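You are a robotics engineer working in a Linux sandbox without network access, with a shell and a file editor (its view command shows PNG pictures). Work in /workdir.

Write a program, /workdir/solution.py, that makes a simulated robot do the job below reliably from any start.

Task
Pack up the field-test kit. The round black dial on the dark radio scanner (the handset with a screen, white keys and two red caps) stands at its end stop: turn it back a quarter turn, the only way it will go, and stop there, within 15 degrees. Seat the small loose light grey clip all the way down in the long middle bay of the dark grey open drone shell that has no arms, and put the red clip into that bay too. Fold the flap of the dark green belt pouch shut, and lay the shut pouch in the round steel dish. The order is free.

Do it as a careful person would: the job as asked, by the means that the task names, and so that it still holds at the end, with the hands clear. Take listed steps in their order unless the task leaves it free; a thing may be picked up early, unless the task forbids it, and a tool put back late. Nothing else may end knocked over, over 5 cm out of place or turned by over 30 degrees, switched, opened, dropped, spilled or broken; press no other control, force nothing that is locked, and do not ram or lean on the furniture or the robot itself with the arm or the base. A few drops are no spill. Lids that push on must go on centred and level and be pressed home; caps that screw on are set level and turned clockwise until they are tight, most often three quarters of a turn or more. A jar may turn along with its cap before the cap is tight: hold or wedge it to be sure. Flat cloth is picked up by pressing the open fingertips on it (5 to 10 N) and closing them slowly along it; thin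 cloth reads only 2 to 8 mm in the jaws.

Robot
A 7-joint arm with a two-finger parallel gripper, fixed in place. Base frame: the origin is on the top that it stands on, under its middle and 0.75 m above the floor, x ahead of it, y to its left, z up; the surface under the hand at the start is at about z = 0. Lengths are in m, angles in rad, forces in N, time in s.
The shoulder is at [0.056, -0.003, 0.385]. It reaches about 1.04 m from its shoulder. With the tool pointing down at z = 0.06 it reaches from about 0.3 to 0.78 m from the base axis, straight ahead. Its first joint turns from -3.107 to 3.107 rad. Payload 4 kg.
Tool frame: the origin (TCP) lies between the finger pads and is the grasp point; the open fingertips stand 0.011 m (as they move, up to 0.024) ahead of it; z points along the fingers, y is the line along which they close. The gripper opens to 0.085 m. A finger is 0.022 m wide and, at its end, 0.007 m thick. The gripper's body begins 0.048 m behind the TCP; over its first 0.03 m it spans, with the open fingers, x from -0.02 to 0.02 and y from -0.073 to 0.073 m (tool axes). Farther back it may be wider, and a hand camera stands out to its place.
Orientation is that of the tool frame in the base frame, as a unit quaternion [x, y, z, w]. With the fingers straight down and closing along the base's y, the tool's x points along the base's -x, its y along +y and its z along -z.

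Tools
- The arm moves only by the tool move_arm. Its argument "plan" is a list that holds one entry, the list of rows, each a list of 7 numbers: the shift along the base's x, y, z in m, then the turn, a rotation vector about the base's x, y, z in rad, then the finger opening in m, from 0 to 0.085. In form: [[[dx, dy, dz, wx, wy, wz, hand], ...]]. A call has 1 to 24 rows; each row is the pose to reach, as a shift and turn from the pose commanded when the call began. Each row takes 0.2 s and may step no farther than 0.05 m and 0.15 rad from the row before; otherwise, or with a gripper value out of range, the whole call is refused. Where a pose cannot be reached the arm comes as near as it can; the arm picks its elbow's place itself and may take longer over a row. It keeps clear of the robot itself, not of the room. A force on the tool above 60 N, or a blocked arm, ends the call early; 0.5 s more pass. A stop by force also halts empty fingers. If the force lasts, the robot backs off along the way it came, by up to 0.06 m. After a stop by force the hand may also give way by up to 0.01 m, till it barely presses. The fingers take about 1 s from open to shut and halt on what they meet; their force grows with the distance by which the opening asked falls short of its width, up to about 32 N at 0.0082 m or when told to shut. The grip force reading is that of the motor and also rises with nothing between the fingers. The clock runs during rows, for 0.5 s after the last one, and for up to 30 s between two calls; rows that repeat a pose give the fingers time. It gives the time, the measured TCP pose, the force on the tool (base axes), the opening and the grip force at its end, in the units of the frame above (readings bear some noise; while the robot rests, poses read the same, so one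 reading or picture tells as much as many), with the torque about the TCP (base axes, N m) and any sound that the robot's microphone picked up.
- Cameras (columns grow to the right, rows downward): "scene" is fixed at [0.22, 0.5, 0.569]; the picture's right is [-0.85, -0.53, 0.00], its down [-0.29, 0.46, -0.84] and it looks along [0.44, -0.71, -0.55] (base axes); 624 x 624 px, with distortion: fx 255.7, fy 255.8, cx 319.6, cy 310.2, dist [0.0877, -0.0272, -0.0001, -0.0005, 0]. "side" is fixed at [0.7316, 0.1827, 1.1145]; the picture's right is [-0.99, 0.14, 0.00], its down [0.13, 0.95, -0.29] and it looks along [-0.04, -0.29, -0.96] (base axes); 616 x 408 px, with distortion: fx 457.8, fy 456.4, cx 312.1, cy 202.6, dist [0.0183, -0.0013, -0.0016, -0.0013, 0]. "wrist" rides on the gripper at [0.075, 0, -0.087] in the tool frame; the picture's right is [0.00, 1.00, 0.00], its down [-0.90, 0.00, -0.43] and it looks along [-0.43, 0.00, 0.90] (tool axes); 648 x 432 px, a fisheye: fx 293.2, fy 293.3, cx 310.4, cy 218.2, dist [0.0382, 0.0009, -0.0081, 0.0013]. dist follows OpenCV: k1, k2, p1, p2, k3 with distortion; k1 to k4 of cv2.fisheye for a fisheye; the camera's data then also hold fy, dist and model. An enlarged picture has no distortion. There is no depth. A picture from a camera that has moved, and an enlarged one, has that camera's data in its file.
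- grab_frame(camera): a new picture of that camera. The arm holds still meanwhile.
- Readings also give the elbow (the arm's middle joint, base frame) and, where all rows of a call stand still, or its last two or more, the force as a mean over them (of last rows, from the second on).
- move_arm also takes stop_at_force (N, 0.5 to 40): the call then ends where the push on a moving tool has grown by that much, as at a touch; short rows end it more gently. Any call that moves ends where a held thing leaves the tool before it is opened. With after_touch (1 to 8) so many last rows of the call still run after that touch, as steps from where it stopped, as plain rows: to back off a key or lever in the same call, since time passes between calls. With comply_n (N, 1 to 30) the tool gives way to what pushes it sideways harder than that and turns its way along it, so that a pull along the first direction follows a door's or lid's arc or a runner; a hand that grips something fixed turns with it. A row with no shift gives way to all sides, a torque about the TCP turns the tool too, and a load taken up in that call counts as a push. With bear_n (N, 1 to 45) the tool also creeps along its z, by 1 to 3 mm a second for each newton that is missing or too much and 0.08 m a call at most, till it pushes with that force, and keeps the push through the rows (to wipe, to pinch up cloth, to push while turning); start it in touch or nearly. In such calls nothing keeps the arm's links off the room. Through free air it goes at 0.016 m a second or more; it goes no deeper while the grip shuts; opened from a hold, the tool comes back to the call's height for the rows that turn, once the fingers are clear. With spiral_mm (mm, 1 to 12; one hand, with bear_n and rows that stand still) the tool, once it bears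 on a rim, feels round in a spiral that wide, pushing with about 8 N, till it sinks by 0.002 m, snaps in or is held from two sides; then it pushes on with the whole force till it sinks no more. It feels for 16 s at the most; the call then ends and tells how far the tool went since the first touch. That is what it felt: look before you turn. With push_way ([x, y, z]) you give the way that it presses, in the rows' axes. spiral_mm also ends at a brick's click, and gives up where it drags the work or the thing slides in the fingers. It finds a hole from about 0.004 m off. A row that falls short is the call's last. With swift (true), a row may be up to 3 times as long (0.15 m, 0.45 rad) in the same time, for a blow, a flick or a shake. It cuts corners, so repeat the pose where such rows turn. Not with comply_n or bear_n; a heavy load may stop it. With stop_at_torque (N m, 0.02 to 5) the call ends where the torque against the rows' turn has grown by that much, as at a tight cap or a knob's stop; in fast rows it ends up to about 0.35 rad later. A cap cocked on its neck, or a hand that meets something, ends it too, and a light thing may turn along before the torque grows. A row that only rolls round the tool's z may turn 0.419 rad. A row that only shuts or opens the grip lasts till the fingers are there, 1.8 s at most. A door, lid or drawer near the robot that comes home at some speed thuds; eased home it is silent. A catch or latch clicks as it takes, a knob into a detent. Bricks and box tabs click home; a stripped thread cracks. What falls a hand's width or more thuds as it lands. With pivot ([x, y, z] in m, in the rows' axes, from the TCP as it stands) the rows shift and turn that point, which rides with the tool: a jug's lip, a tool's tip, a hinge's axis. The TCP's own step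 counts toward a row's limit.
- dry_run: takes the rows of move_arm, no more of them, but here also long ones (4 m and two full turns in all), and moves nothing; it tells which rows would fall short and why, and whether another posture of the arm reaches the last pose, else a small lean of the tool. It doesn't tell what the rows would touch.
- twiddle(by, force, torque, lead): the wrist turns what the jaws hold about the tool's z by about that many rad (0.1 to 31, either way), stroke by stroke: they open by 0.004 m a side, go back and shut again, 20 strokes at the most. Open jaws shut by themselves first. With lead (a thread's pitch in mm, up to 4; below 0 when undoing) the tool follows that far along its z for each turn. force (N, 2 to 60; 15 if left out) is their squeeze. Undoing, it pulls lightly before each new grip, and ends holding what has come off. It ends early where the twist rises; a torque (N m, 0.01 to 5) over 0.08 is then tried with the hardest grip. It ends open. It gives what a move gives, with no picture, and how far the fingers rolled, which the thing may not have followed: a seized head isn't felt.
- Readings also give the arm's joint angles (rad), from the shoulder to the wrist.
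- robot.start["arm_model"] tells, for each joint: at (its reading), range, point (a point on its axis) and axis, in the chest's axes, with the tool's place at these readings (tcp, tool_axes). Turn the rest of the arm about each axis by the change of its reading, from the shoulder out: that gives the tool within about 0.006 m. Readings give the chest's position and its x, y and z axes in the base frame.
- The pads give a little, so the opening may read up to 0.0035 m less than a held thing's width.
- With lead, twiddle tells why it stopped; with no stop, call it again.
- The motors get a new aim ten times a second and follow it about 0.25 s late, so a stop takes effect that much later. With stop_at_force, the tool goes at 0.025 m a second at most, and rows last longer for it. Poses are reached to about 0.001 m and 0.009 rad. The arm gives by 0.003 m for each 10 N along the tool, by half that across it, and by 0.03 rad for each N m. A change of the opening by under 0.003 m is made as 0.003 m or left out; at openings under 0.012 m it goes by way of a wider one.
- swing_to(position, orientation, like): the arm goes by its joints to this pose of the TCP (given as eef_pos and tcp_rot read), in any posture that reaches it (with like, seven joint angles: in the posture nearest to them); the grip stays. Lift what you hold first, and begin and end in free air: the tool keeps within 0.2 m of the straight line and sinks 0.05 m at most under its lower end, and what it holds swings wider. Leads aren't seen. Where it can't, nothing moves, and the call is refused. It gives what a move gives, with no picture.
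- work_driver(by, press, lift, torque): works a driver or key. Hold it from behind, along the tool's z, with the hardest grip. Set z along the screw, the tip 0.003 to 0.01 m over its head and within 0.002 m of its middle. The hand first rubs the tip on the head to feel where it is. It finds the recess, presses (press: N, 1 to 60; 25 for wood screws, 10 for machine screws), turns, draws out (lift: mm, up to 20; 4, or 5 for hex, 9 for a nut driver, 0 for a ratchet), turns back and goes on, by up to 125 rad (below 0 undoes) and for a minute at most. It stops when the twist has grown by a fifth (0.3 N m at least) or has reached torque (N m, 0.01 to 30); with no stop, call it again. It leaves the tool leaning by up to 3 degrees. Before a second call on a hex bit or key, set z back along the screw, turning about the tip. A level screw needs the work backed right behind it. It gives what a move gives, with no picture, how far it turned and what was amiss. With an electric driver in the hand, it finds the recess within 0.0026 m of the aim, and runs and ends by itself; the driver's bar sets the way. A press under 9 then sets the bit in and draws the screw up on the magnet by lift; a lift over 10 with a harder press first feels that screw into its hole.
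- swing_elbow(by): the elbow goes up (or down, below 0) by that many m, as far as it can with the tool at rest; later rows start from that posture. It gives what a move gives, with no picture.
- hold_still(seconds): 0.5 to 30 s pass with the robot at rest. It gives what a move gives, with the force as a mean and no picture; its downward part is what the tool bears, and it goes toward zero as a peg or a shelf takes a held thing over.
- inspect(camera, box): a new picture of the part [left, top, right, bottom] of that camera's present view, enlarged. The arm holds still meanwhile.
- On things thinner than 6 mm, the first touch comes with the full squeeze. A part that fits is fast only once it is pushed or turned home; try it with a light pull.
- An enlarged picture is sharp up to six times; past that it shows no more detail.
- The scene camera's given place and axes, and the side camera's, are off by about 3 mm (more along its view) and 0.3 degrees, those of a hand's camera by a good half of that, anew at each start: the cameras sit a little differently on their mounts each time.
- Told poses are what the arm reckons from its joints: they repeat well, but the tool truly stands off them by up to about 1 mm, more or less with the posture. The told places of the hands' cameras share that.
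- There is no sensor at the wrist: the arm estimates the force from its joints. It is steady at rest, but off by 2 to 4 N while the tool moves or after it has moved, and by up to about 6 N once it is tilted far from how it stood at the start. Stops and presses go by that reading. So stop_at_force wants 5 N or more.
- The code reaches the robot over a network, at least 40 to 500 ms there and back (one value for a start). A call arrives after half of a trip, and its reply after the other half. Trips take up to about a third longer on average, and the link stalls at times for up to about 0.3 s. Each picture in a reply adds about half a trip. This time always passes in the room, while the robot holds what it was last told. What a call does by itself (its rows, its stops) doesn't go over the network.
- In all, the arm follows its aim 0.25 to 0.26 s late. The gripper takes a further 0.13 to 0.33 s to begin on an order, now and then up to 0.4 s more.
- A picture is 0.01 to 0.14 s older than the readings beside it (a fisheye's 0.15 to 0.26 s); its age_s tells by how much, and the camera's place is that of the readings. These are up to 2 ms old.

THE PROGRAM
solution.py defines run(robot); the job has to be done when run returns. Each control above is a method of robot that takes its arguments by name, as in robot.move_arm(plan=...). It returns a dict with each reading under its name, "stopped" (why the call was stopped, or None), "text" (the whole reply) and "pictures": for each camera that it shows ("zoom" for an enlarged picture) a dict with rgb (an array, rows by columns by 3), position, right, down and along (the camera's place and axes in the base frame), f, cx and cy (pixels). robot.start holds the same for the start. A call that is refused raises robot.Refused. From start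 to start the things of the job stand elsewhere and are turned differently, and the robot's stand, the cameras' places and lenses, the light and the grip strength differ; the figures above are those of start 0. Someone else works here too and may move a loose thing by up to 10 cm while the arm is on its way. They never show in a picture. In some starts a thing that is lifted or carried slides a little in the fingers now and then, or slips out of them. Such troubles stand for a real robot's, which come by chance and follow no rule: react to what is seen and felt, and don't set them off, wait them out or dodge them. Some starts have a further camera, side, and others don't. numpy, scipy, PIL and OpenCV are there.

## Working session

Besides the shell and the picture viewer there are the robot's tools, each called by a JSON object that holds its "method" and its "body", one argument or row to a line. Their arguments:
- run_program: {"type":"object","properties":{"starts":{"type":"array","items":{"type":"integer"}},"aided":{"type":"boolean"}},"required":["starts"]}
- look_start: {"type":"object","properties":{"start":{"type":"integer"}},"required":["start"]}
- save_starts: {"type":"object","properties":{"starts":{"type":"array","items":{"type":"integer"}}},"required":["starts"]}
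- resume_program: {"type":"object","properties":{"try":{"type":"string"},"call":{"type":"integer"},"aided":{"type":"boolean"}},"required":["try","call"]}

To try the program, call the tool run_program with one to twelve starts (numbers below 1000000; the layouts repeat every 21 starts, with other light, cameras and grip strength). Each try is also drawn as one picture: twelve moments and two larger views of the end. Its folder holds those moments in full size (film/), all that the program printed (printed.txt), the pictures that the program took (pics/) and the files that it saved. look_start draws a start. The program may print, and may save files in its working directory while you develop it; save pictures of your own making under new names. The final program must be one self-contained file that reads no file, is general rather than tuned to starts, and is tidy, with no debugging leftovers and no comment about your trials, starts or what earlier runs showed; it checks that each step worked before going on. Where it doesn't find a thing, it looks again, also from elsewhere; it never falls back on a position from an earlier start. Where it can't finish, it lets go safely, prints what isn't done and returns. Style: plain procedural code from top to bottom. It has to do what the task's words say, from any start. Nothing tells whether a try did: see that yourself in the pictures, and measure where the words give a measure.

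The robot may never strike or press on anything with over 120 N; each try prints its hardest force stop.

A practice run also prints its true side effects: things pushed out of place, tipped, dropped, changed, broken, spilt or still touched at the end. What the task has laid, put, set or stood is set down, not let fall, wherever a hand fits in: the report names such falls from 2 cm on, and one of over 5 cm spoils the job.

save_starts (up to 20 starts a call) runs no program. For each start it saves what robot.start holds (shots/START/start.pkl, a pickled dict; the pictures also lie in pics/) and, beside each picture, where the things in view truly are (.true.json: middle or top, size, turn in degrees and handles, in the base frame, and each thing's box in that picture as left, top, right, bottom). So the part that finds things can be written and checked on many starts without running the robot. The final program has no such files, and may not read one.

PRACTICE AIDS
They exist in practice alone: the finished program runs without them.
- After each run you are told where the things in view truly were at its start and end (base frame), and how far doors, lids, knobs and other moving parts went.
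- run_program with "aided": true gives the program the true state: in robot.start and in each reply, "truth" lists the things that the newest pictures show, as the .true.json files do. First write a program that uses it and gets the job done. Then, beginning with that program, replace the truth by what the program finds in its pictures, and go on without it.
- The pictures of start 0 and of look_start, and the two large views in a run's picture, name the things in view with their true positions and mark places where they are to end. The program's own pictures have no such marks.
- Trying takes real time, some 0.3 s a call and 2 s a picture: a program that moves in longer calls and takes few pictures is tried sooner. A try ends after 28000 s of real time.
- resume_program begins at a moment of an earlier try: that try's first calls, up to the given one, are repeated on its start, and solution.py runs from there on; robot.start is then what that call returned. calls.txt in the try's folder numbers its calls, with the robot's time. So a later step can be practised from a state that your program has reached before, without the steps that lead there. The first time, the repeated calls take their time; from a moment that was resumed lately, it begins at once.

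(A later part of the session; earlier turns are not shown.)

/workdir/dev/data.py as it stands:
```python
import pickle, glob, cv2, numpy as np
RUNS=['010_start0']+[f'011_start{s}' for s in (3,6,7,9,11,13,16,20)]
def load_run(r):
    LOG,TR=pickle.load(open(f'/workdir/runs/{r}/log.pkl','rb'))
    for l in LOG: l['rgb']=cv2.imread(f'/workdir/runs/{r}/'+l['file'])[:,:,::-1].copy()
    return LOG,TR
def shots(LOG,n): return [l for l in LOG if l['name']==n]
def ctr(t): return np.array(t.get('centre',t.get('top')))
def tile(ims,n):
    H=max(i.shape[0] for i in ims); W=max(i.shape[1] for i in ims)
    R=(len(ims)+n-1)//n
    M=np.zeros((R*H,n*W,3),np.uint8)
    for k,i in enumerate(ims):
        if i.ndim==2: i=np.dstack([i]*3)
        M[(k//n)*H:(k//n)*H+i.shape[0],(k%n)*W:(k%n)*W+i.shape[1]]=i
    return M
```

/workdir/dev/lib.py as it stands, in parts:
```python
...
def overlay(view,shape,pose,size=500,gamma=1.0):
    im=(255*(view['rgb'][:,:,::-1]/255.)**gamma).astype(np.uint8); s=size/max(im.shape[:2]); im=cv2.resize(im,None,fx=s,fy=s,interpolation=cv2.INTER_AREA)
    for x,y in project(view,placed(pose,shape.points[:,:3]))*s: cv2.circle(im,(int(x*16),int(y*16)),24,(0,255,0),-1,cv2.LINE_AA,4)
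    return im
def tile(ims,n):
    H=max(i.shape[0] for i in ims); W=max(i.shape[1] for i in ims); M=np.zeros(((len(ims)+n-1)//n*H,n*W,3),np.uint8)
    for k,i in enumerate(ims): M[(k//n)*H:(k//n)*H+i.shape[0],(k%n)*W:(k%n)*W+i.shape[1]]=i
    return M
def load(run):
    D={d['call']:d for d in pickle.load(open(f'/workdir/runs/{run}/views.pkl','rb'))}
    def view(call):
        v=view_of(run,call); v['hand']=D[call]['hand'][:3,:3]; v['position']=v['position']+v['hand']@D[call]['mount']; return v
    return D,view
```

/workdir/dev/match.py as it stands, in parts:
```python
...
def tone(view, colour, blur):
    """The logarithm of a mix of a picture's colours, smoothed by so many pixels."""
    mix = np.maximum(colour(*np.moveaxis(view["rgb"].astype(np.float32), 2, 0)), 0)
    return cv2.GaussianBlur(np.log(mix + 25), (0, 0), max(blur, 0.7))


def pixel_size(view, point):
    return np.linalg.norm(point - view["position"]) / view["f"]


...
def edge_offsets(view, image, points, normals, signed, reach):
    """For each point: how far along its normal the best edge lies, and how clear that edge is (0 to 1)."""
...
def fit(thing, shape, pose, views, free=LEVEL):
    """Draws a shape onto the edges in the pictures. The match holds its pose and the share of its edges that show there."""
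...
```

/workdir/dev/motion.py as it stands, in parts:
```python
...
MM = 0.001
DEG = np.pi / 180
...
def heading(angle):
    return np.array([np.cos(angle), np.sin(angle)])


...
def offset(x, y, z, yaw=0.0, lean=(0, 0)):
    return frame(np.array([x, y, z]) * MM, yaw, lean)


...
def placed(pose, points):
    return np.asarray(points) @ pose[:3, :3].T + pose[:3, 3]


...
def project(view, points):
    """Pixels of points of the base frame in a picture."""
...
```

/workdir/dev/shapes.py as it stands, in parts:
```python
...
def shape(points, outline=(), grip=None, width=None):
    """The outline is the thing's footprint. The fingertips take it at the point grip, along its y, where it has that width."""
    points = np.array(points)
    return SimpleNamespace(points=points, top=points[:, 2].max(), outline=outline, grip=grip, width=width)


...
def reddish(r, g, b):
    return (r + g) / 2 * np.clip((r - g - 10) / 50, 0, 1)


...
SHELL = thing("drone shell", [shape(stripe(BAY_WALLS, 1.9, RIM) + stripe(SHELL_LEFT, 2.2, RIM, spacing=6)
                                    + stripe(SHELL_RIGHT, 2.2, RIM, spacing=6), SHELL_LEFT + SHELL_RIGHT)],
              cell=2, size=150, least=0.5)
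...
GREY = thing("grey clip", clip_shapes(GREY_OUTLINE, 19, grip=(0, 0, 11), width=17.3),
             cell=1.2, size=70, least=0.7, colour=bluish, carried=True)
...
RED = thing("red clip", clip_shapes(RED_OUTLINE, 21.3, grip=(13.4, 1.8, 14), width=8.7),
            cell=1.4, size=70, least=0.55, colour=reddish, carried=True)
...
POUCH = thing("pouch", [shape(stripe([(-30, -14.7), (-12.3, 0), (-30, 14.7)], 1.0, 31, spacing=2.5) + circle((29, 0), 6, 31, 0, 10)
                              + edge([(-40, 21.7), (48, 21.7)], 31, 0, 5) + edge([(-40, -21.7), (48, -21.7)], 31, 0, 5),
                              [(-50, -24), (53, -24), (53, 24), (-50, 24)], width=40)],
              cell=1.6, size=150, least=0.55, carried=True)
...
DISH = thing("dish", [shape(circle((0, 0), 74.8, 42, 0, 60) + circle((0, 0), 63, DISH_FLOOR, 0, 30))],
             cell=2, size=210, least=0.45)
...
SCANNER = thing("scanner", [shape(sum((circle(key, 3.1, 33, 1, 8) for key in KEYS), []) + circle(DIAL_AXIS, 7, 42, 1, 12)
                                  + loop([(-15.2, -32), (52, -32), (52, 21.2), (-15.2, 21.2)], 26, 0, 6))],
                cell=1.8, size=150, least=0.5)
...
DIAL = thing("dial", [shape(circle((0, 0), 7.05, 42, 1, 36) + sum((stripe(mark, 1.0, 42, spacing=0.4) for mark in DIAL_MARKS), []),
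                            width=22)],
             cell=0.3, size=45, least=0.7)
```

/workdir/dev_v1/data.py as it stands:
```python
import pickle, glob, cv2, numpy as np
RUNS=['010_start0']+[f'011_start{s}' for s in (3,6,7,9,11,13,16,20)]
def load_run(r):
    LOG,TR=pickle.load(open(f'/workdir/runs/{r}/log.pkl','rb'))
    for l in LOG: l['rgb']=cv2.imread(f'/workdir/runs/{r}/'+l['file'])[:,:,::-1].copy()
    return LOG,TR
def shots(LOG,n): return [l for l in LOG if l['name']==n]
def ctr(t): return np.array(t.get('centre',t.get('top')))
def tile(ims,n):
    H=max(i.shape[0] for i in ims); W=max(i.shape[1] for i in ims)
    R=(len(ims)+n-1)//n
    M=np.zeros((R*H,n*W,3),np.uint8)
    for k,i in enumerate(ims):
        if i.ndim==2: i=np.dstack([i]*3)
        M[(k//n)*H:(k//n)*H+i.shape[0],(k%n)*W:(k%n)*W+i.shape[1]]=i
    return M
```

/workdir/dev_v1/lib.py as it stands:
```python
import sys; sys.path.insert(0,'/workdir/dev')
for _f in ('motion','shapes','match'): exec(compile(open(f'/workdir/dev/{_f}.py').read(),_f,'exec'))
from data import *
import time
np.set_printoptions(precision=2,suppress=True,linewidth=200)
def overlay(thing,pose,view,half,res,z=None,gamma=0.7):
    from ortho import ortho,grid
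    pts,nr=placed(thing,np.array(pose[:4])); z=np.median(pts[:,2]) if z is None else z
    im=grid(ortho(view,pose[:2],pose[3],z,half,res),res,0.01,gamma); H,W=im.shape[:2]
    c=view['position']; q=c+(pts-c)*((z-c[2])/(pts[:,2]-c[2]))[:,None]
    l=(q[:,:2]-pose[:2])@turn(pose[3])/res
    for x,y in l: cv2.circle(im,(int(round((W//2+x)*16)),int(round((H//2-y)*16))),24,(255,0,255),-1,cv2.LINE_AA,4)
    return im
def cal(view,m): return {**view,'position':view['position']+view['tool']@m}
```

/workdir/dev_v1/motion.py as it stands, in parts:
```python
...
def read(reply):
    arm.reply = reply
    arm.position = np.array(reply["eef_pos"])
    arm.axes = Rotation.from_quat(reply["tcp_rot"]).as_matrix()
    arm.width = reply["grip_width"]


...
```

View /tmp/a.png

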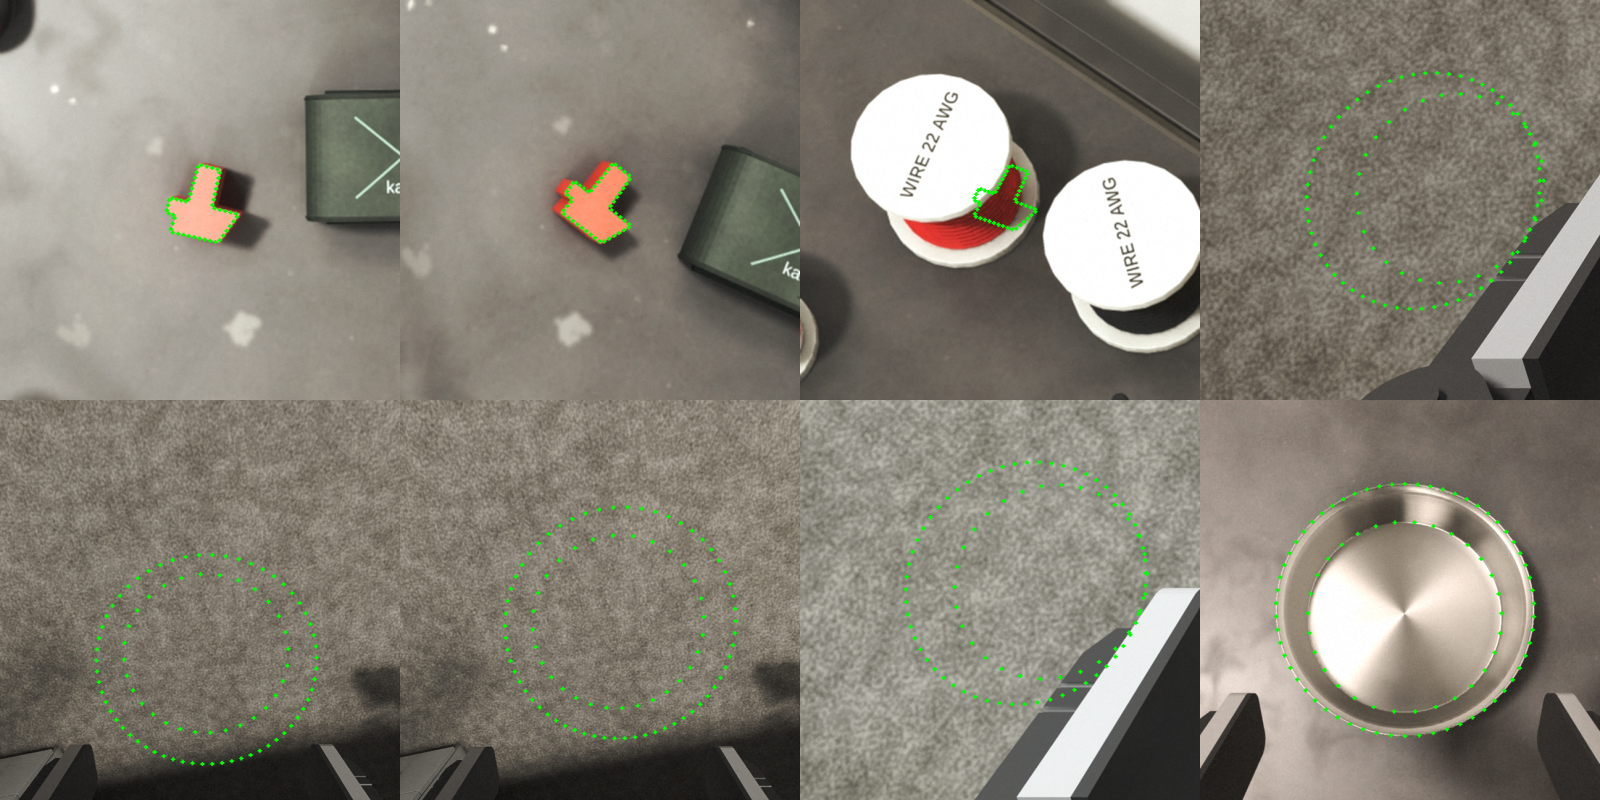

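```bash
cd /workdir; cat > dev/cases.py <<'E'
exec(open('/workdir/dev/lib.py').read())
TH={t.name:t for t in (SHELL,POUCH,GREY,RED,DISH,SCANNER,DIAL)}
def cases(runs,name):
    for run in runs:
        D,view=load(run)
        for l in open(f'/workdir/runs/{run}/log.txt'):
            m=re.match(r"\[(\d+) \d+\] (OK|no) "+name+r" s(\d+) ([\d.]+) (\[.*?\]) y(\S+) t(\d+) ?(?:T(\[.*?\]))?",l)
            if not m: continue
            p=np.array(eval(m[5])); true=m[8] and np.hypot(*(p-eval(m[8]))[:2])<6
            c=int(m[1]); yield run,c,view(c),TH[name].shapes[int(m[3])],offset(*p,float(m[6])*DEG),(true if m[8] else m[2]=='OK'),D[c]['hand'][2,3]>0.3
RUNS=[r.split('/')[-1] for r in sorted(glob.glob('/workdir/runs/019*'))]
E
cat > /tmp/t.py <<'E'
exec(open('/workdir/dev/cases.py').read())
mask=lambda r,g,a=10,w=50:np.clip((r-g-a)/w,0,1)
fs={'now':reddish,'r':lambda r,g,b:r,'+150':lambda r,g,b:150+reddish(r,g,b),'+400':lambda r,g,b:400+reddish(r,g,b),'r*m+150':lambda r,g,b:150+r*mask(r,g),'r*m20+100':lambda r,g,b:100+r*mask(r,g,5,20),'r+2(r-g)':lambda r,g,b:100+(r+g)/2*mask(r,g,5,20)}
C=[c for c in cases(RUNS,'red clip')]
for name,f in fs.items():
    RED.colour=f; S={}
    for run,c,v,sh,p,true,far in C:
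        S.setdefault((bool(true),bool(far)),[]).append(fit(RED,sh,fit(RED,sh,p,[v]).pose,[v]).share)
    print(name,{k:np.round(np.percentile(x,[0,50,100]),2).tolist() for k,x in S.items()})
G={}
for name in ('dish','pouch','drone shell','grey clip','scanner','dial'):
  for run,c,v,sh,p,true,far in cases(RUNS,name):
    im=tone(v,TH[name].colour,0.3*MM/pixel_size(v,p[:3,3])); G.setdefault((name,bool(true),bool(far)),[]).append(np.median(np.abs(np.diff(im))))
for k,x in G.items(): print(k,len(x),np.round(np.percentile(x,[0,50,100]),4).tolist())
E
python3 /tmp/t.py
```

```text
now {(True, True): [0.45, 0.52, 0.8], (False, True): [0.31, 0.35, 0.53], (True, False): [0.7, 0.9, 0.93]}
r {(True, True): [0.38, 0.6, 0.93], (False, True): [0.18, 0.31, 0.4], (True, False): [0.78, 0.93, 0.96]}
+150 {(True, True): [0.38, 0.61, 0.87], (False, True): [0.18, 0.3, 0.49], (True, False): [0.75, 0.91, 0.94]}
+400 {(True, True): [0.33, 0.61, 0.87], (False, True): [0.09, 0.24, 0.39], (True, False): [0.69, 0.85, 0.9]}
r*m+150 {(True, True): [0.41, 0.52, 0.86], (False, True): [0.19, 0.3, 0.49], (True, False): [0.7, 0.9, 0.94]}
r*m20+100 {(True, True): [0.37, 0.48, 0.75], (False, True): [0.29, 0.33, 0.46], (True, False): [0.68, 0.87, 0.94]}
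r+2(r-g) {(True, True): [0.36, 0.65, 0.78], (False, True): [0.24, 0.32, 0.45], (True, False): [0.76, 0.88, 0.93]}
('dish', True, True) 6 [0.0045, 0.006, 0.0087]
('dish', True, False) 30 [0.0043, 0.0064, 0.011]
('dish', False, True) 4 [0.0101, 0.0114, 0.0144]
('dish', False, False) 40 [0.0101, 0.0116, 0.0221]
('pouch', True, True) 7 [0.0028, 0.0039, 0.0047]
('pouch', True, False) 64 [0.0033, 0.005, 0.0094]
('pouch', False, True) 6 [0.0043, 0.0056, 0.0067]
('drone shell', True, True) 7 [0.003, 0.0034, 0.0042]
('drone shell', True, False) 68 [0.0031, 0.0046, 0.009]
('drone shell', False, True) 6 [0.0043, 0.0064, 0.0077]
('grey clip', True, True) 7 [0.0019, 0.0033, 0.0045]
('grey clip', True, False) 28 [0.0008, 0.0025, 0.0043]
('scanner', True, True) 7 [0.0034, 0.0043, 0.0057]
('scanner', True, False) 28 [0.0027, 0.0033, 0.0046]
('scanner', False, True) 6 [0.005, 0.007, 0.0092]
('dial', True, False) 42 [0.0008, 0.0011, 0.0013]
```

```bash
cd /workdir; cat > /tmp/t.py <<'E'
exec(open('/workdir/dev/cases.py').read())
C=[c for c in cases(RUNS,'red clip') if c[5] and c[6]]
ims=[]
RED.colour=lambda r,g,b:150+reddish(r,g,b)
seen=set()
for run,c,v,sh,p,true,far in C:
    m=fit(RED,sh,fit(RED,sh,p,[v]).pose,[v])
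    if run in seen: continue
    seen.add(run)
    pts=placed(m.pose,sh.points[:,:3]); n=heading(sh.points[:,3]).T@m.pose[:3,:2].T
    o,w=edge_offsets(v,tone(v,RED.colour,1.2),pts,n,sh.points[:,4]>0,0.0012)
    print(run,c,round(m.share,2),'inward offset mean',round(o.mean()*1e3,2),'sd',round(o.std()*1e3,2),'w',w.mean().round(2))
    im=overlay(v,sh,m.pose,1600); x,y=(project(v,m.pose[:3,3]+[0,0,.02])*1600/v['rgb'].shape[1]).astype(int); ims.append(im[y-200:y+200,x-200:x+200])
cv2.imwrite('/tmp/a.png',tile(ims,4))
E
python3 /tmp/t.py
```

```text
019_start11 15 0.57 inward offset mean -0.36 sd 0.21 w 0.99
019_start13 23 0.87 inward offset mean -0.19 sd 0.1 w 0.97
019_start15 15 0.69 inward offset mean -0.37 sd 0.37 w 0.98
019_start20 23 0.81 inward offset mean -0.24 sd 0.2 w 0.95
019_start7 15 0.7 inward offset mean -0.22 sd 0.33 w 0.99
019_start8 15 0.82 inward offset mean -0.24 sd 0.17 w 0.99
019_start9 15 0.83 inward offset mean -0.23 sd 0.1 w 0.99
```

View /tmp/a.png

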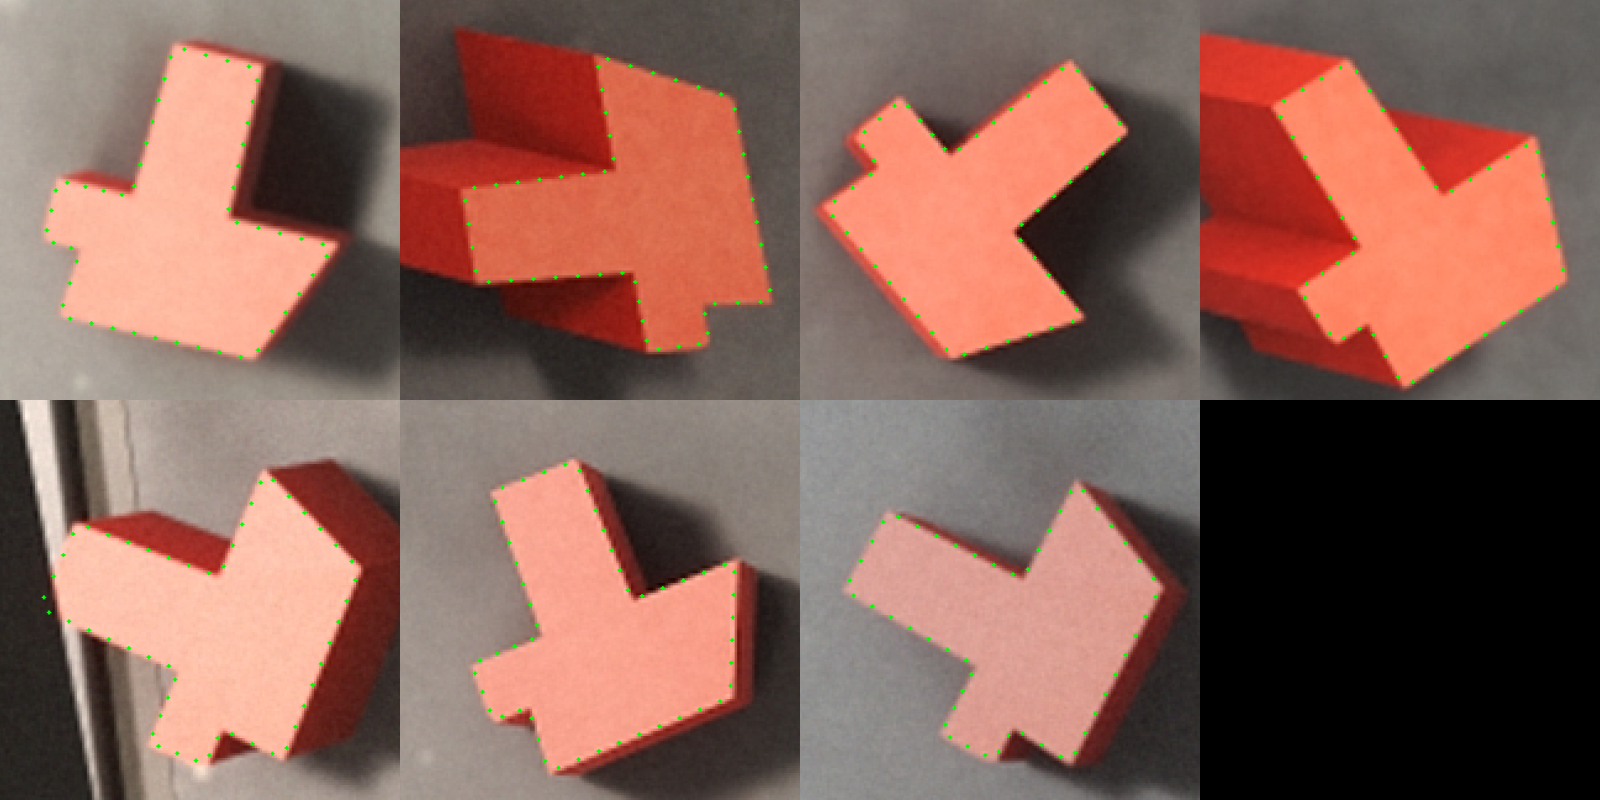

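```bash
cd /workdir; ls; ls dev; cat build.sh; wc -l dev/*.py solution.py
```

```text
build.sh
dev
dev_v1
pics
runs
shots
solution.py
start0
base.py
base2.py
cases.py
collect.py
data.py
debug.py
e1.py
exp.py
exp0.py
head.py
kin.py
lay.py
lg.sh
lib.py
m1.png
m2.png
match.py
mont.py
motion.py
mounts.pkl
ortho.py
pc.py
shapes.py
sm.sh
summ.py
t.py
t1.py
t2.py
t3.py
t4.py
t5.py
task.py
tile.py
#!/bin/sh
# ./build.sh [d|x]   d: with debug log; x: dev/exp.py replaces run()
cd /workdir/dev
cat head.py motion.py shapes.py match.py task.py > ../solution.py
[ "$1" = x ] && cat exp.py >> ../solution.py
[ -n "$1" ] && cat debug.py >> ../solution.py
python3 -c "compile(open('../solution.py').read(),'s','exec')"
    52 dev/base.py
    83 dev/base2.py
    11 dev/cases.py
    47 dev/collect.py
    16 dev/data.py
    52 dev/debug.py
    84 dev/e1.py
    20 dev/exp.py
    10 dev/exp0.py
     1 dev/head.py
    43 dev/kin.py
    18 dev/lay.py
    25 dev/lib.py
   105 dev/match.py
    15 dev/mont.py
   196 dev/motion.py
    47 dev/ortho.py
     8 dev/pc.py
   113 dev/shapes.py
    16 dev/summ.py
     9 dev/t.py
    12 dev/t1.py
    30 dev/t2.py
    18 dev/t3.py
    15 dev/t4.py
    11 dev/t5.py
   363 dev/task.py
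    14 dev/tile.py
   830 solution.py
  2264 total
```

```bash
cd /workdir; cat dev/head.py dev/motion.py dev/shapes.py
```

```text
"""Packs up the field-test kit: pouch shut and in the dish, both clips in the bay, dial a quarter turn back."""
from types import SimpleNamespace

import cv2
import numpy as np
from scipy.spatial.transform import Rotation

MM = 0.001
DEG = np.pi / 180

SHOULDER = np.array([0.06, 0.0, 0.385])
UPPER_ARM, FOREARM, HAND = 0.4208, 0.3143, 0.3095
WIDE, PAD_WIDTH, PAD_THICKNESS, FINGER_THICKNESS = 85, 22, 6.7, 13
TRAVEL = 0.15
HEIGHTS = (0.0, 0.014, 0.03)
STROKE = 46 * DEG

arm = SimpleNamespace()


# ---------------------------------------------------------------- poses
# A pose is a 4 x 4 matrix in metres. The hand's pose has its origin at the TCP, x toward the camera and z back
# along the fingers, so that a hand that points down is upright. Sizes of things and openings are in mm.

def heading(angle):
    return np.array([np.cos(angle), np.sin(angle)])


def turn(angle):
    return np.array([[np.cos(angle), -np.sin(angle)], [np.sin(angle), np.cos(angle)]])


def nearest(angle, reference=0.0, period=2 * np.pi):
    """The angle, give or take whole periods, that lies nearest to the reference."""
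    return reference + (angle - reference + period / 2) % period - period / 2


def frame(position, yaw=0.0, lean=(0, 0)):
    """The pose that is turned by yaw, and then tipped so that its underside points so far ahead and to the left."""
    pose = np.eye(4)
    pose[:3, :3] = (Rotation.from_euler("z", yaw) * Rotation.from_rotvec([lean[1], -lean[0], 0])).as_matrix()
    pose[:3, 3] = position
    return pose


def offset(x, y, z, yaw=0.0, lean=(0, 0)):
    return frame(np.array([x, y, z]) * MM, yaw, lean)


def raised(pose, height):
    return frame([0, 0, height]) @ pose


def placed(pose, points):
    return np.asarray(points) @ pose[:3, :3].T + pose[:3, 3]


def apart(pose, other):
    return np.linalg.norm(pose[:3, 3] - other[:3, 3])


def bearing(pose):
    return np.arctan2(pose[1, 3] - SHOULDER[1], pose[0, 3] - SHOULDER[0])


def lean_of(pose):
    across = np.hypot(*pose[2, :2])
    return pose[2, :2] / max(across, 1e-9) * np.arctan2(across, pose[2, 2])


def yaw_of(pose):
    """A pose's yaw, within half a turn of its bearing."""
    return nearest(np.arctan2(pose[1, 0] - pose[0, 1], pose[0, 0] + pose[1, 1]), bearing(pose))


def twist(pose):
    return abs(yaw_of(pose) - bearing(pose))


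def tips_at(pose, opening):
    """The hand's pose that brings the middle between its fingertips to a pose."""
    return pose @ offset(0, 0, np.sqrt(57.5 ** 2 - (opening / 2 - 5.5) ** 2) - 33)


def wrist_of(hand):
    return placed(hand, [0, 0, HAND]) - SHOULDER


def posture(hand):
    """Joint angles for a pose of the hand, with the elbow straight up and the wrist least twisted."""
    wrist = wrist_of(hand)
    span = min(np.linalg.norm(wrist), UPPER_ARM + FOREARM - 0.002)
    swivel = np.arctan2(wrist[1], wrist[0])
    elbow = np.arccos((span ** 2 - UPPER_ARM ** 2 - FOREARM ** 2) / (2 * UPPER_ARM * FOREARM))
    lift = np.arctan2(np.hypot(*wrist[:2]), wrist[2]) - np.arctan2(
        FOREARM * np.sin(elbow), UPPER_ARM + FOREARM * np.cos(elbow))
    forearm = Rotation.from_euler("ZY", [swivel, lift + elbow])
    a, b, c = (forearm.inv() * Rotation.from_matrix(hand[:3, :3] * [1, -1, -1])).as_euler("ZYZ")
    wrists = [(nearest(-a), b, nearest(np.pi - c)), (nearest(np.pi - a), -b, nearest(-c))]
    return [swivel, lift, 0.0, elbow, *min(wrists, key=lambda w: abs(w[0]) + abs(w[2]))]


# ---------------------------------------------------------------- moving

def hand_in(reply):
    hand = frame(reply["eef_pos"])
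    hand[:3, :3] = Rotation.from_quat(reply["tcp_rot"]).as_matrix() * [1, -1, -1]
    return hand


def arrived(reply, goal):
    """Takes in a reply, and tells whether the hand has come to the goal."""
    arm.hand, arm.width = hand_in(reply), reply["grip_width"] / MM
    there = not reply.get("stopped") and apart(arm.hand, goal) < 6 * MM
    arm.aim = goal if there else arm.hand
    return there


def follow(poses, **options):
    for first in range(0, len(poses), 24):
        part = poses[first:first + 24]
        rows = [[*(pose - arm.aim)[:3, 3], *Rotation.from_matrix(pose[:3, :3] @ arm.aim[:3, :3].T).as_rotvec(),
                 arm.opening * MM] for pose in part]
        if not arrived(arm.robot.move_arm(plan=[np.array(rows).tolist()], **options), part[-1]):
            return False
    return True


def move(goal, step=0.025, **options):
    """A straight move; tells whether it came to its end."""
    begin, end = (np.array([*pose[:3, 3], yaw_of(pose), *lean_of(pose)]) for pose in (arm.aim, goal))
    count = int(np.ceil(max(apart(arm.aim, goal) / step, np.linalg.norm((end - begin)[3:]) / 0.13, 1)))
    return follow([frame(way[:3], way[3], way[4:]) for way in np.linspace(begin, end, count + 1)[1:]], **options)


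def feel_to(goal, force=8, step=0.004):
    """Goes gently to a pose and stops at a touch. Gives how far short of it the hand ended."""
    move(goal, step, stop_at_force=force)
    return apart(arm.hand, goal)


def rise(height=TRAVEL):
    if arm.aim[2, 3] < height - MM:
        move(raised(arm.aim, height - arm.aim[2, 3]))


def travel(goal):
    """Takes the empty hand up, over and down to a pose, with the elbow high."""
    rise()
    above = raised(goal, max(0, TRAVEL - goal[2, 3]))
    try:
        there = arrived(arm.robot.swing_to(position=above[:3, 3].tolist(), like=np.array(posture(above)).tolist(),
                                           orientation=Rotation.from_matrix(above[:3, :3] * [1, -1, -1]).as_quat().tolist()), above)
    except arm.robot.Refused:
        there = move(above)
    return there and (goal[2, 3] >= TRAVEL or move(goal))


def set_fingers(opening):
    """Opens or shuts the fingers, and gives how wide they then stand."""
    if opening != arm.opening:
        arm.opening = opening
        arrived(arm.robot.move_arm(plan=[[[0, 0, 0, 0, 0, 0, float(opening * MM)]]]), arm.aim)
    return arm.width


# ---------------------------------------------------------------- pictures

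def project(view, points):
    """Pixels of points of the base frame in a picture."""
    rays = points - view["position"]
    x, y, z = rays @ view["right"], rays @ view["down"], rays @ view["along"]
    if view.get("model") == "fisheye":
        radius = np.hypot(x, y) + 1e-12
        angle = np.arctan2(radius, z)
        scale = angle * np.polyval([*view["dist"][3::-1], 1], angle ** 2) / radius
    else:
        scale = 1 / np.maximum(z, 1e-6)
    return np.stack([view["cx"] + view["f"] * x * scale, view["cy"] + view.get("fy", view["f"]) * y * scale], -1)


def enlarge(box):
    view = dict(arm.robot.inspect(camera="wrist", box=[int(side) for side in box])["pictures"]["zoom"])
    view["hand"] = arm.hand[:3, :3]
    view["position"] = view["position"] + view["hand"] @ arm.mount_error
    return view


def picture(point, size):
    """An enlarged picture from the hand, once it has settled, of a patch of that size round a point."""
    arrived(arm.robot.hold_still(seconds=0.5), arm.aim)
    camera = arm.robot.start["pictures"]["wrist"]
    point = placed(hand_in(arm.robot.start) @ np.linalg.inv(arm.hand), point)
    corner = np.array(camera["rgb"].shape[1::-1])
    middle = np.clip(project(camera, point), 0, corner)
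    half = min(size / 2 / np.linalg.norm(point - camera["position"]), 0.8) * camera["f"]
    return enlarge([*np.maximum(middle - half, 0), *np.minimum(middle + half, corner)])

# ---------------------------------------------------------------- what the things look like
# A shape is what a thing shows as it rests on one of its sides. Its points lie on edges: x, y, z (m), the
# heading of the edge's normal, and 1 where the normal is known to point to the lighter side, else 0.

def edge(corners, z, lighter=1, spacing=2.0):
    """Points along a line; lighter is 1 where its left side is the lighter one, -1 where its right, 0 for either."""
    points = []
    for a, b in zip(np.array(corners[:-1], float), np.array(corners[1:], float)):
        count = max(1, round(np.linalg.norm(b - a) / spacing))
        normal = np.arctan2(*(b - a)[::-1]) + (-1 if lighter < 0 else 1) * np.pi / 2
        points += [[*(a + (b - a) * (k + 0.5) / count) * MM, z * MM, normal, abs(lighter)] for k in range(count)]
    return points


def loop(corners, z, lighter=1, spacing=2.0):
    return edge([*corners, corners[0]], z, lighter, spacing)


def circle(centre, radius, z, lighter=1, count=12):
    return [[*(centre + radius * heading(a)) * MM, z * MM, a + (lighter >= 0) * np.pi, abs(lighter)]
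            for a in np.arange(count) * 2 * np.pi / count]


def stripe(corners, width, z, lighter=1, spacing=4.0):
    """Both edges of a light (1) or dark (-1) line."""
    return [[*((x, y) + width / 2 * MM * heading(outward)), height, outward + (lighter > 0) * np.pi, 1]
            for x, y, height, normal, _ in edge(corners, z, 1, spacing) for outward in (normal, normal + np.pi)]


def shape(points, outline=(), grip=None, width=None):
    """The outline is the thing's footprint. The fingertips take it at the point grip, along its y, where it has that width."""
    points = np.array(points)
    return SimpleNamespace(points=points, top=points[:, 2].max(), outline=outline, grip=grip, width=width)


def clip_shapes(outline, height, grip, width):
    """A clip is a prism: it stands on either end, or lies on one of its sides."""
    corners = np.array(outline)
    shapes = [shape(loop(outline, height), outline, grip, width),
              shape(loop(corners[::-1] * [-1, 1], height), corners * [-1, 1], (-grip[0], *grip[1:]), width)]
    hull = cv2.convexHull(np.float32(corners))[:, 0]
    for a, b in zip(hull, np.roll(hull, -1, 0)):
        if np.linalg.norm(b - a) > 8:
            x, z = ((np.array(loop(outline, 0, spacing=0.2))[:, :2] / MM - a) @ turn(np.arctan2(*(b - a)[::-1]))).T
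            x -= (x.min() + x.max()) / 2
            ridge = [(along, z[abs(x - along) < 0.8].max()) for along in np.linspace(x.min() + 0.5, x.max() - 0.5, 11)]
            ends = [[along * MM, side * height / 2 * MM, level * MM, -side * np.pi / 2, 1] for along, level in ridge for side in (-1, 1)]
            footprint = [(x.min(), height / 2), (x.min(), -height / 2), (x.max(), -height / 2), (x.max(), height / 2)]
            shapes.append(shape(ends + edge(footprint[:2], ridge[0][1]) + edge(footprint[2:], ridge[-1][1]),
                                footprint, (0, 0, z.max() - 9), height))
    return shapes


def plain(r, g, b):
    return 0.3 * r + 0.5 * g + 0.2 * b


def bluish(r, g, b):
    return b + 0.3 * (g - r)


def reddish(r, g, b):
    return (r + g) / 2 * np.clip((r - g - 10) / 50, 0, 1)


def thing(name, shapes, cell, size, least, colour=plain, carried=False):
    """cell: the grid of the search; size: the patch that a picture takes in; least: the share of its edges that must show."""
    return SimpleNamespace(name=name, shapes=shapes, shape=shapes[0], pose=None, back=None, cell=cell * MM,
                           size=size * MM, least=least, colour=colour, carried=carried)


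BAY_WALLS = [(-39.2, 18.2), (48.0, 18.5), (44.6, -18.3), (-42.2, -18.5)]
SHELL_LEFT = [(-40.2, 20.6), (-38.3, 25.4), (-33.6, 32.7), (-27.4, 39.3), (-22.5, 42.7), (-18.1, 43.8),
    (-12.8, 42.5), (-6.7, 39.0), (-0.4, 34.7), (8.1, 31.0), (19.2, 27.8), (29.9, 26.2), (38.2, 26.0)]
SHELL_RIGHT = [(48.2, 26.8), (56.8, 27.9), (64.3, 26.8), (69.7, 23.5), (72.6, 17.2), (72.6, 7.5), (71.1, -5.9),
    (69.8, -19.1), (67.3, -25.5), (62.9, -29.7), (55.3, -31.3), (43.4, -29.9), (32.5, -27.9),
    (21.0, -27.7), (10.6, -29.0), (0.4, -32.8), (-8.4, -37.2), (-16.5, -42.6), (-22.8, -45.2),
    (-27.7, -44.5), (-34.0, -39.2), (-39.3, -31.3), (-43.3, -22.6)]
RIM, BAY_FLOOR, BAY_SIDE, BAY_END, BLOCK_FACE = 32, 2.7, 17.4, 45.3, -14.3
SHELL = thing("drone shell", [shape(stripe(BAY_WALLS, 1.9, RIM) + stripe(SHELL_LEFT, 2.2, RIM, spacing=6)
                                    + stripe(SHELL_RIGHT, 2.2, RIM, spacing=6), SHELL_LEFT + SHELL_RIGHT)],
              cell=2, size=150, least=0.5)

GREY_OUTLINE = [(-12.1, 8.5), (-10.2, -8.6), (-2.4, -8.7), (-2.4, -4.4), (12.2, -4.3), (11, 8.4)]
GREY = thing("grey clip", clip_shapes(GREY_OUTLINE, 19, grip=(0, 0, 11), width=17.3),
             cell=1.2, size=70, least=0.7, colour=bluish, carried=True)

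RED_OUTLINE = [(-13, -8.5), (-1, -13.4), (-1, -2.9), (13.4, -2.4), (13.5, 6.1), (-1.1, 6.4), (-1.3, 13.5), (-7, 13.3),
               (-7.1, 9.8), (-13.5, 10.1)]
RED = thing("red clip", clip_shapes(RED_OUTLINE, 21.3, grip=(13.4, 1.8, 14), width=8.7),
            cell=1.4, size=70, least=0.55, colour=reddish, carried=True)

HINGE, POUCH_MIDDLE = (51.5, 2), 2.5
POUCH = thing("pouch", [shape(stripe([(-30, -14.7), (-12.3, 0), (-30, 14.7)], 1.0, 31, spacing=2.5) + circle((29, 0), 6, 31, 0, 10)
                              + edge([(-40, 21.7), (48, 21.7)], 31, 0, 5) + edge([(-40, -21.7), (48, -21.7)], 31, 0, 5),
                              [(-50, -24), (53, -24), (53, 24), (-50, 24)], width=40)],
              cell=1.6, size=150, least=0.55, carried=True)

DISH_FLOOR = 14
DISH = thing("dish", [shape(circle((0, 0), 74.8, 42, 0, 60) + circle((0, 0), 63, DISH_FLOOR, 0, 30))],
             cell=2, size=210, least=0.45)

KEYS = [(-33, -17), (-42.3, -17), (-23.7, -17), (-33, -25.2), (-33, -8.8)]
DIAL_AXIS = (-30.3, 24.6)
SCANNER = thing("scanner", [shape(sum((circle(key, 3.1, 33, 1, 8) for key in KEYS), []) + circle(DIAL_AXIS, 7, 42, 1, 12)
                                  + loop([(-15.2, -32), (52, -32), (52, 21.2), (-15.2, 21.2)], 26, 0, 6))],
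                cell=1.8, size=150, least=0.5)

DIAL_MARKS = [[7.4 * heading(angle), 8.6 * heading(angle)] for angle in np.arange(-54, 55, 18) * DEG]
DIAL = thing("dial", [shape(circle((0, 0), 7.05, 42, 1, 36) + sum((stripe(mark, 1.0, 42, spacing=0.4) for mark in DIAL_MARKS), []),
                            width=22)],
             cell=0.3, size=45, least=0.7)
```

```bash
cd /workdir; cat dev/match.py
```

```text
# ---------------------------------------------------------------- matching shapes to pictures
# A fit may change: a shape's shift (0 to 2) and turn (3 to 5) in its own axes, and the camera's place on the hand (6 to 8).

SLIDE, LEVEL, ANYHOW, MOUNT = [0], [0, 1, 5], [0, 1, 2, 3, 4, 5], [6, 7, 8]


def tone(view, colour, blur):
    """The logarithm of a mix of a picture's colours, smoothed by so many pixels."""
    mix = np.maximum(colour(*np.moveaxis(view["rgb"].astype(np.float32), 2, 0)), 0)
    return cv2.GaussianBlur(np.log(mix + 25), (0, 0), max(blur, 0.7))


def pixel_size(view, point):
    return np.linalg.norm(point - view["position"]) / view["f"]


def sample(image, view, points):
    """A picture's values where points of the base frame show; not a number outside the picture."""
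    pixels = project(view, points).astype(np.float32)
    return cv2.remap(image, pixels[..., 0], pixels[..., 1], cv2.INTER_LINEAR, borderValue=np.nan)


def edge_offsets(view, image, points, normals, signed, reach):
    """For each point: how far along its normal the best edge lies, and how clear that edge is (0 to 1)."""
    pixel = pixel_size(view, points.mean(0))
    step = max(pixel / 2, reach / 12)
    steps = np.arange(-np.ceil(reach / step) - 2, np.ceil(reach / step) + 3) * step
    profile = sample(image, view, points[:, None] + steps[:, None] * normals[:, None])
    slope = np.nan_to_num(profile[:, 2:] - profile[:, :-2])
    slope = np.where(signed[:, None], slope, np.abs(slope))
    before, middle, after = slope[:, :-2], slope[:, 1:-1], slope[:, 2:]
    peaks = np.where((middle > before) & (middle >= after) & (middle > 0), middle, 0)
    best = np.arange(len(points)), np.argmax(peaks * np.exp(-(steps[2:-2] / reach) ** 2), axis=1)
    between = (after[best] - before[best]) / np.maximum(4 * middle[best] - 2 * (before[best] + after[best]), 1e-6)
    contrast = peaks[best] / (2 * step) * pixel
    return steps[2:-2][best[1]] + np.clip(between, -0.5, 0.5) * step, contrast ** 2 / (contrast ** 2 + 0.015 ** 2)


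def fit(thing, shape, pose, views, free=LEVEL):
    """Draws a shape onto the edges in the pictures. The match holds its pose and the share of its edges that show there."""
    mount = np.zeros(3)
    middle = placed(pose, [0, 0, shape.top])
    grain = max(*(pixel_size(view, middle) for view in views), 0.35 * MM)
    images = [tone(view, thing.colour, 0.3 * MM / pixel_size(view, middle)) for view in views]
    damping = np.diag(np.repeat([1e-3, 1e-6, 1e-3], 3)[free])
    for reach in np.geomspace(1.5 * thing.cell if free == LEVEL else 4 * MM, 2 * grain, 7):
        points, axes = placed(pose, shape.points[:, :3]), pose[:3, :3]
        normals = heading(shape.points[:, 3]).T @ axes[:, :2].T
        terms, edges = [], []
        for view, image in zip(views, images):
            view = {**view, "position": view["position"] + view["hand"] @ mount}
            rays = points - view["position"]
            shift = normals - np.outer(np.sum(normals * rays, 1) / (rays @ axes[:, 2]), axes[:, 2])
            terms.append(np.c_[shift @ axes, np.cross(points - pose[:3, 3], shift) @ axes, -shift @ view["hand"]])
            edges.append(edge_offsets(view, image, points, normals, shape.points[:, 4] > 0, reach))
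        terms, (offsets, weights) = np.vstack(terms)[:, free], np.hstack(edges)
        change, misses = np.zeros(9), offsets
        for _ in range(5):
            weighted = terms.T * weights / (1 + (misses / (0.4 * reach)) ** 2)
            change[free] = np.linalg.solve(weighted @ terms + damping, weighted @ offsets)
            misses = offsets - terms @ change[free]
        pose, mount = pose @ frame(change[:3], change[5], (-change[4], change[3])), mount + change[6:]
    return SimpleNamespace(shape=shape, pose=pose, mount=mount, share=np.mean(weights * np.exp(-(misses / (1.2 * grain)) ** 4)))


def candidates(thing, shape, views, ground, radius, swing=np.pi):
    """The three poses, within a radius and a swing of the ground pose, at which the pictures best agree with a shape."""
    extent = np.hypot(*shape.points[:, :2].T).max()
    margin, inner = int(extent / thing.cell) + 2, 2 * int(radius / thing.cell) + 1
    fine = 2 if thing.cell > 0.6 * MM else 1
    side = inner + 2 * margin
    ticks = (np.arange(side * fine) - (side * fine - 1) / 2) * thing.cell / fine
    levels = shape.top + np.round((shape.points[:, 2] - shape.top) / (3 * MM)) * 3 * MM
    answers = {}
    for level in np.unique(levels):
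        plane = placed(ground, np.dstack(np.broadcast_arrays(ticks, ticks[:, None], level)))
        slope, room = np.zeros(plane.shape[:2], np.complex64), np.zeros(plane.shape[:2])
        for view in views:
            scale = view["f"] * abs(view["along"][2]) / abs(view["position"][2] - level)
            image = sample(tone(view, thing.colour, 0.5 * thing.cell / fine * scale), view, plane)
            inside = cv2.distanceTransform(np.isfinite(image).astype(np.uint8), cv2.DIST_L1, 3) - 2
            gradient = (cv2.Sobel(image, -1, 1, 0) + 1j * cv2.Sobel(image, -1, 0, 1)) / 8
            slope, room = np.where(inside > room, gradient, slope), np.maximum(inside, room)
        strength, direction = np.abs(slope) ** 2 / (np.abs(slope) ** 2 + 0.03 ** 2), np.angle(slope)
        for k in range(16):
            answer = np.float32(strength * np.maximum(np.cos(direction - k * np.pi / 8), 0) ** 4)
            answers[level, k, 1] = cv2.dilate(answer, np.ones((fine, fine)))[fine - 1::fine, fine - 1::fine].copy()
        for k in range(16):
            answers[level, k, 0] = np.maximum(answers[level, k, 1], answers[level, (k + 8) % 16, 1])
    best, best_yaw = np.full((inner, inner), -1, np.float32), np.zeros((inner, inner))
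    for yaw in np.arange(-swing, swing, 1.3 * thing.cell / extent) if thing is not DISH else [0.0]:
        total = np.zeros_like(best)
        cells = np.rint(shape.points[:, :2] @ turn(yaw).T / thing.cell).astype(int) + margin
        for (column, row), level, (normal, signed) in zip(cells, levels, shape.points[:, 3:]):
            total += answers[level, round((normal + yaw) / (np.pi / 8)) % 16, signed][row:row + inner, column:column + inner]
        best_yaw[total > best] = yaw
        best = np.maximum(best, total)
    poses = []
    for _ in range(3):
        row, column = np.unravel_index(np.argmax(best), best.shape)
        poses.append(ground @ frame([*((np.array([column, row]) - inner // 2) * thing.cell), 0], best_yaw[row, column]))
        cv2.circle(best, (int(column), int(row)), max(2, int(0.3 * extent / thing.cell)), -1, -1)
    return poses
```

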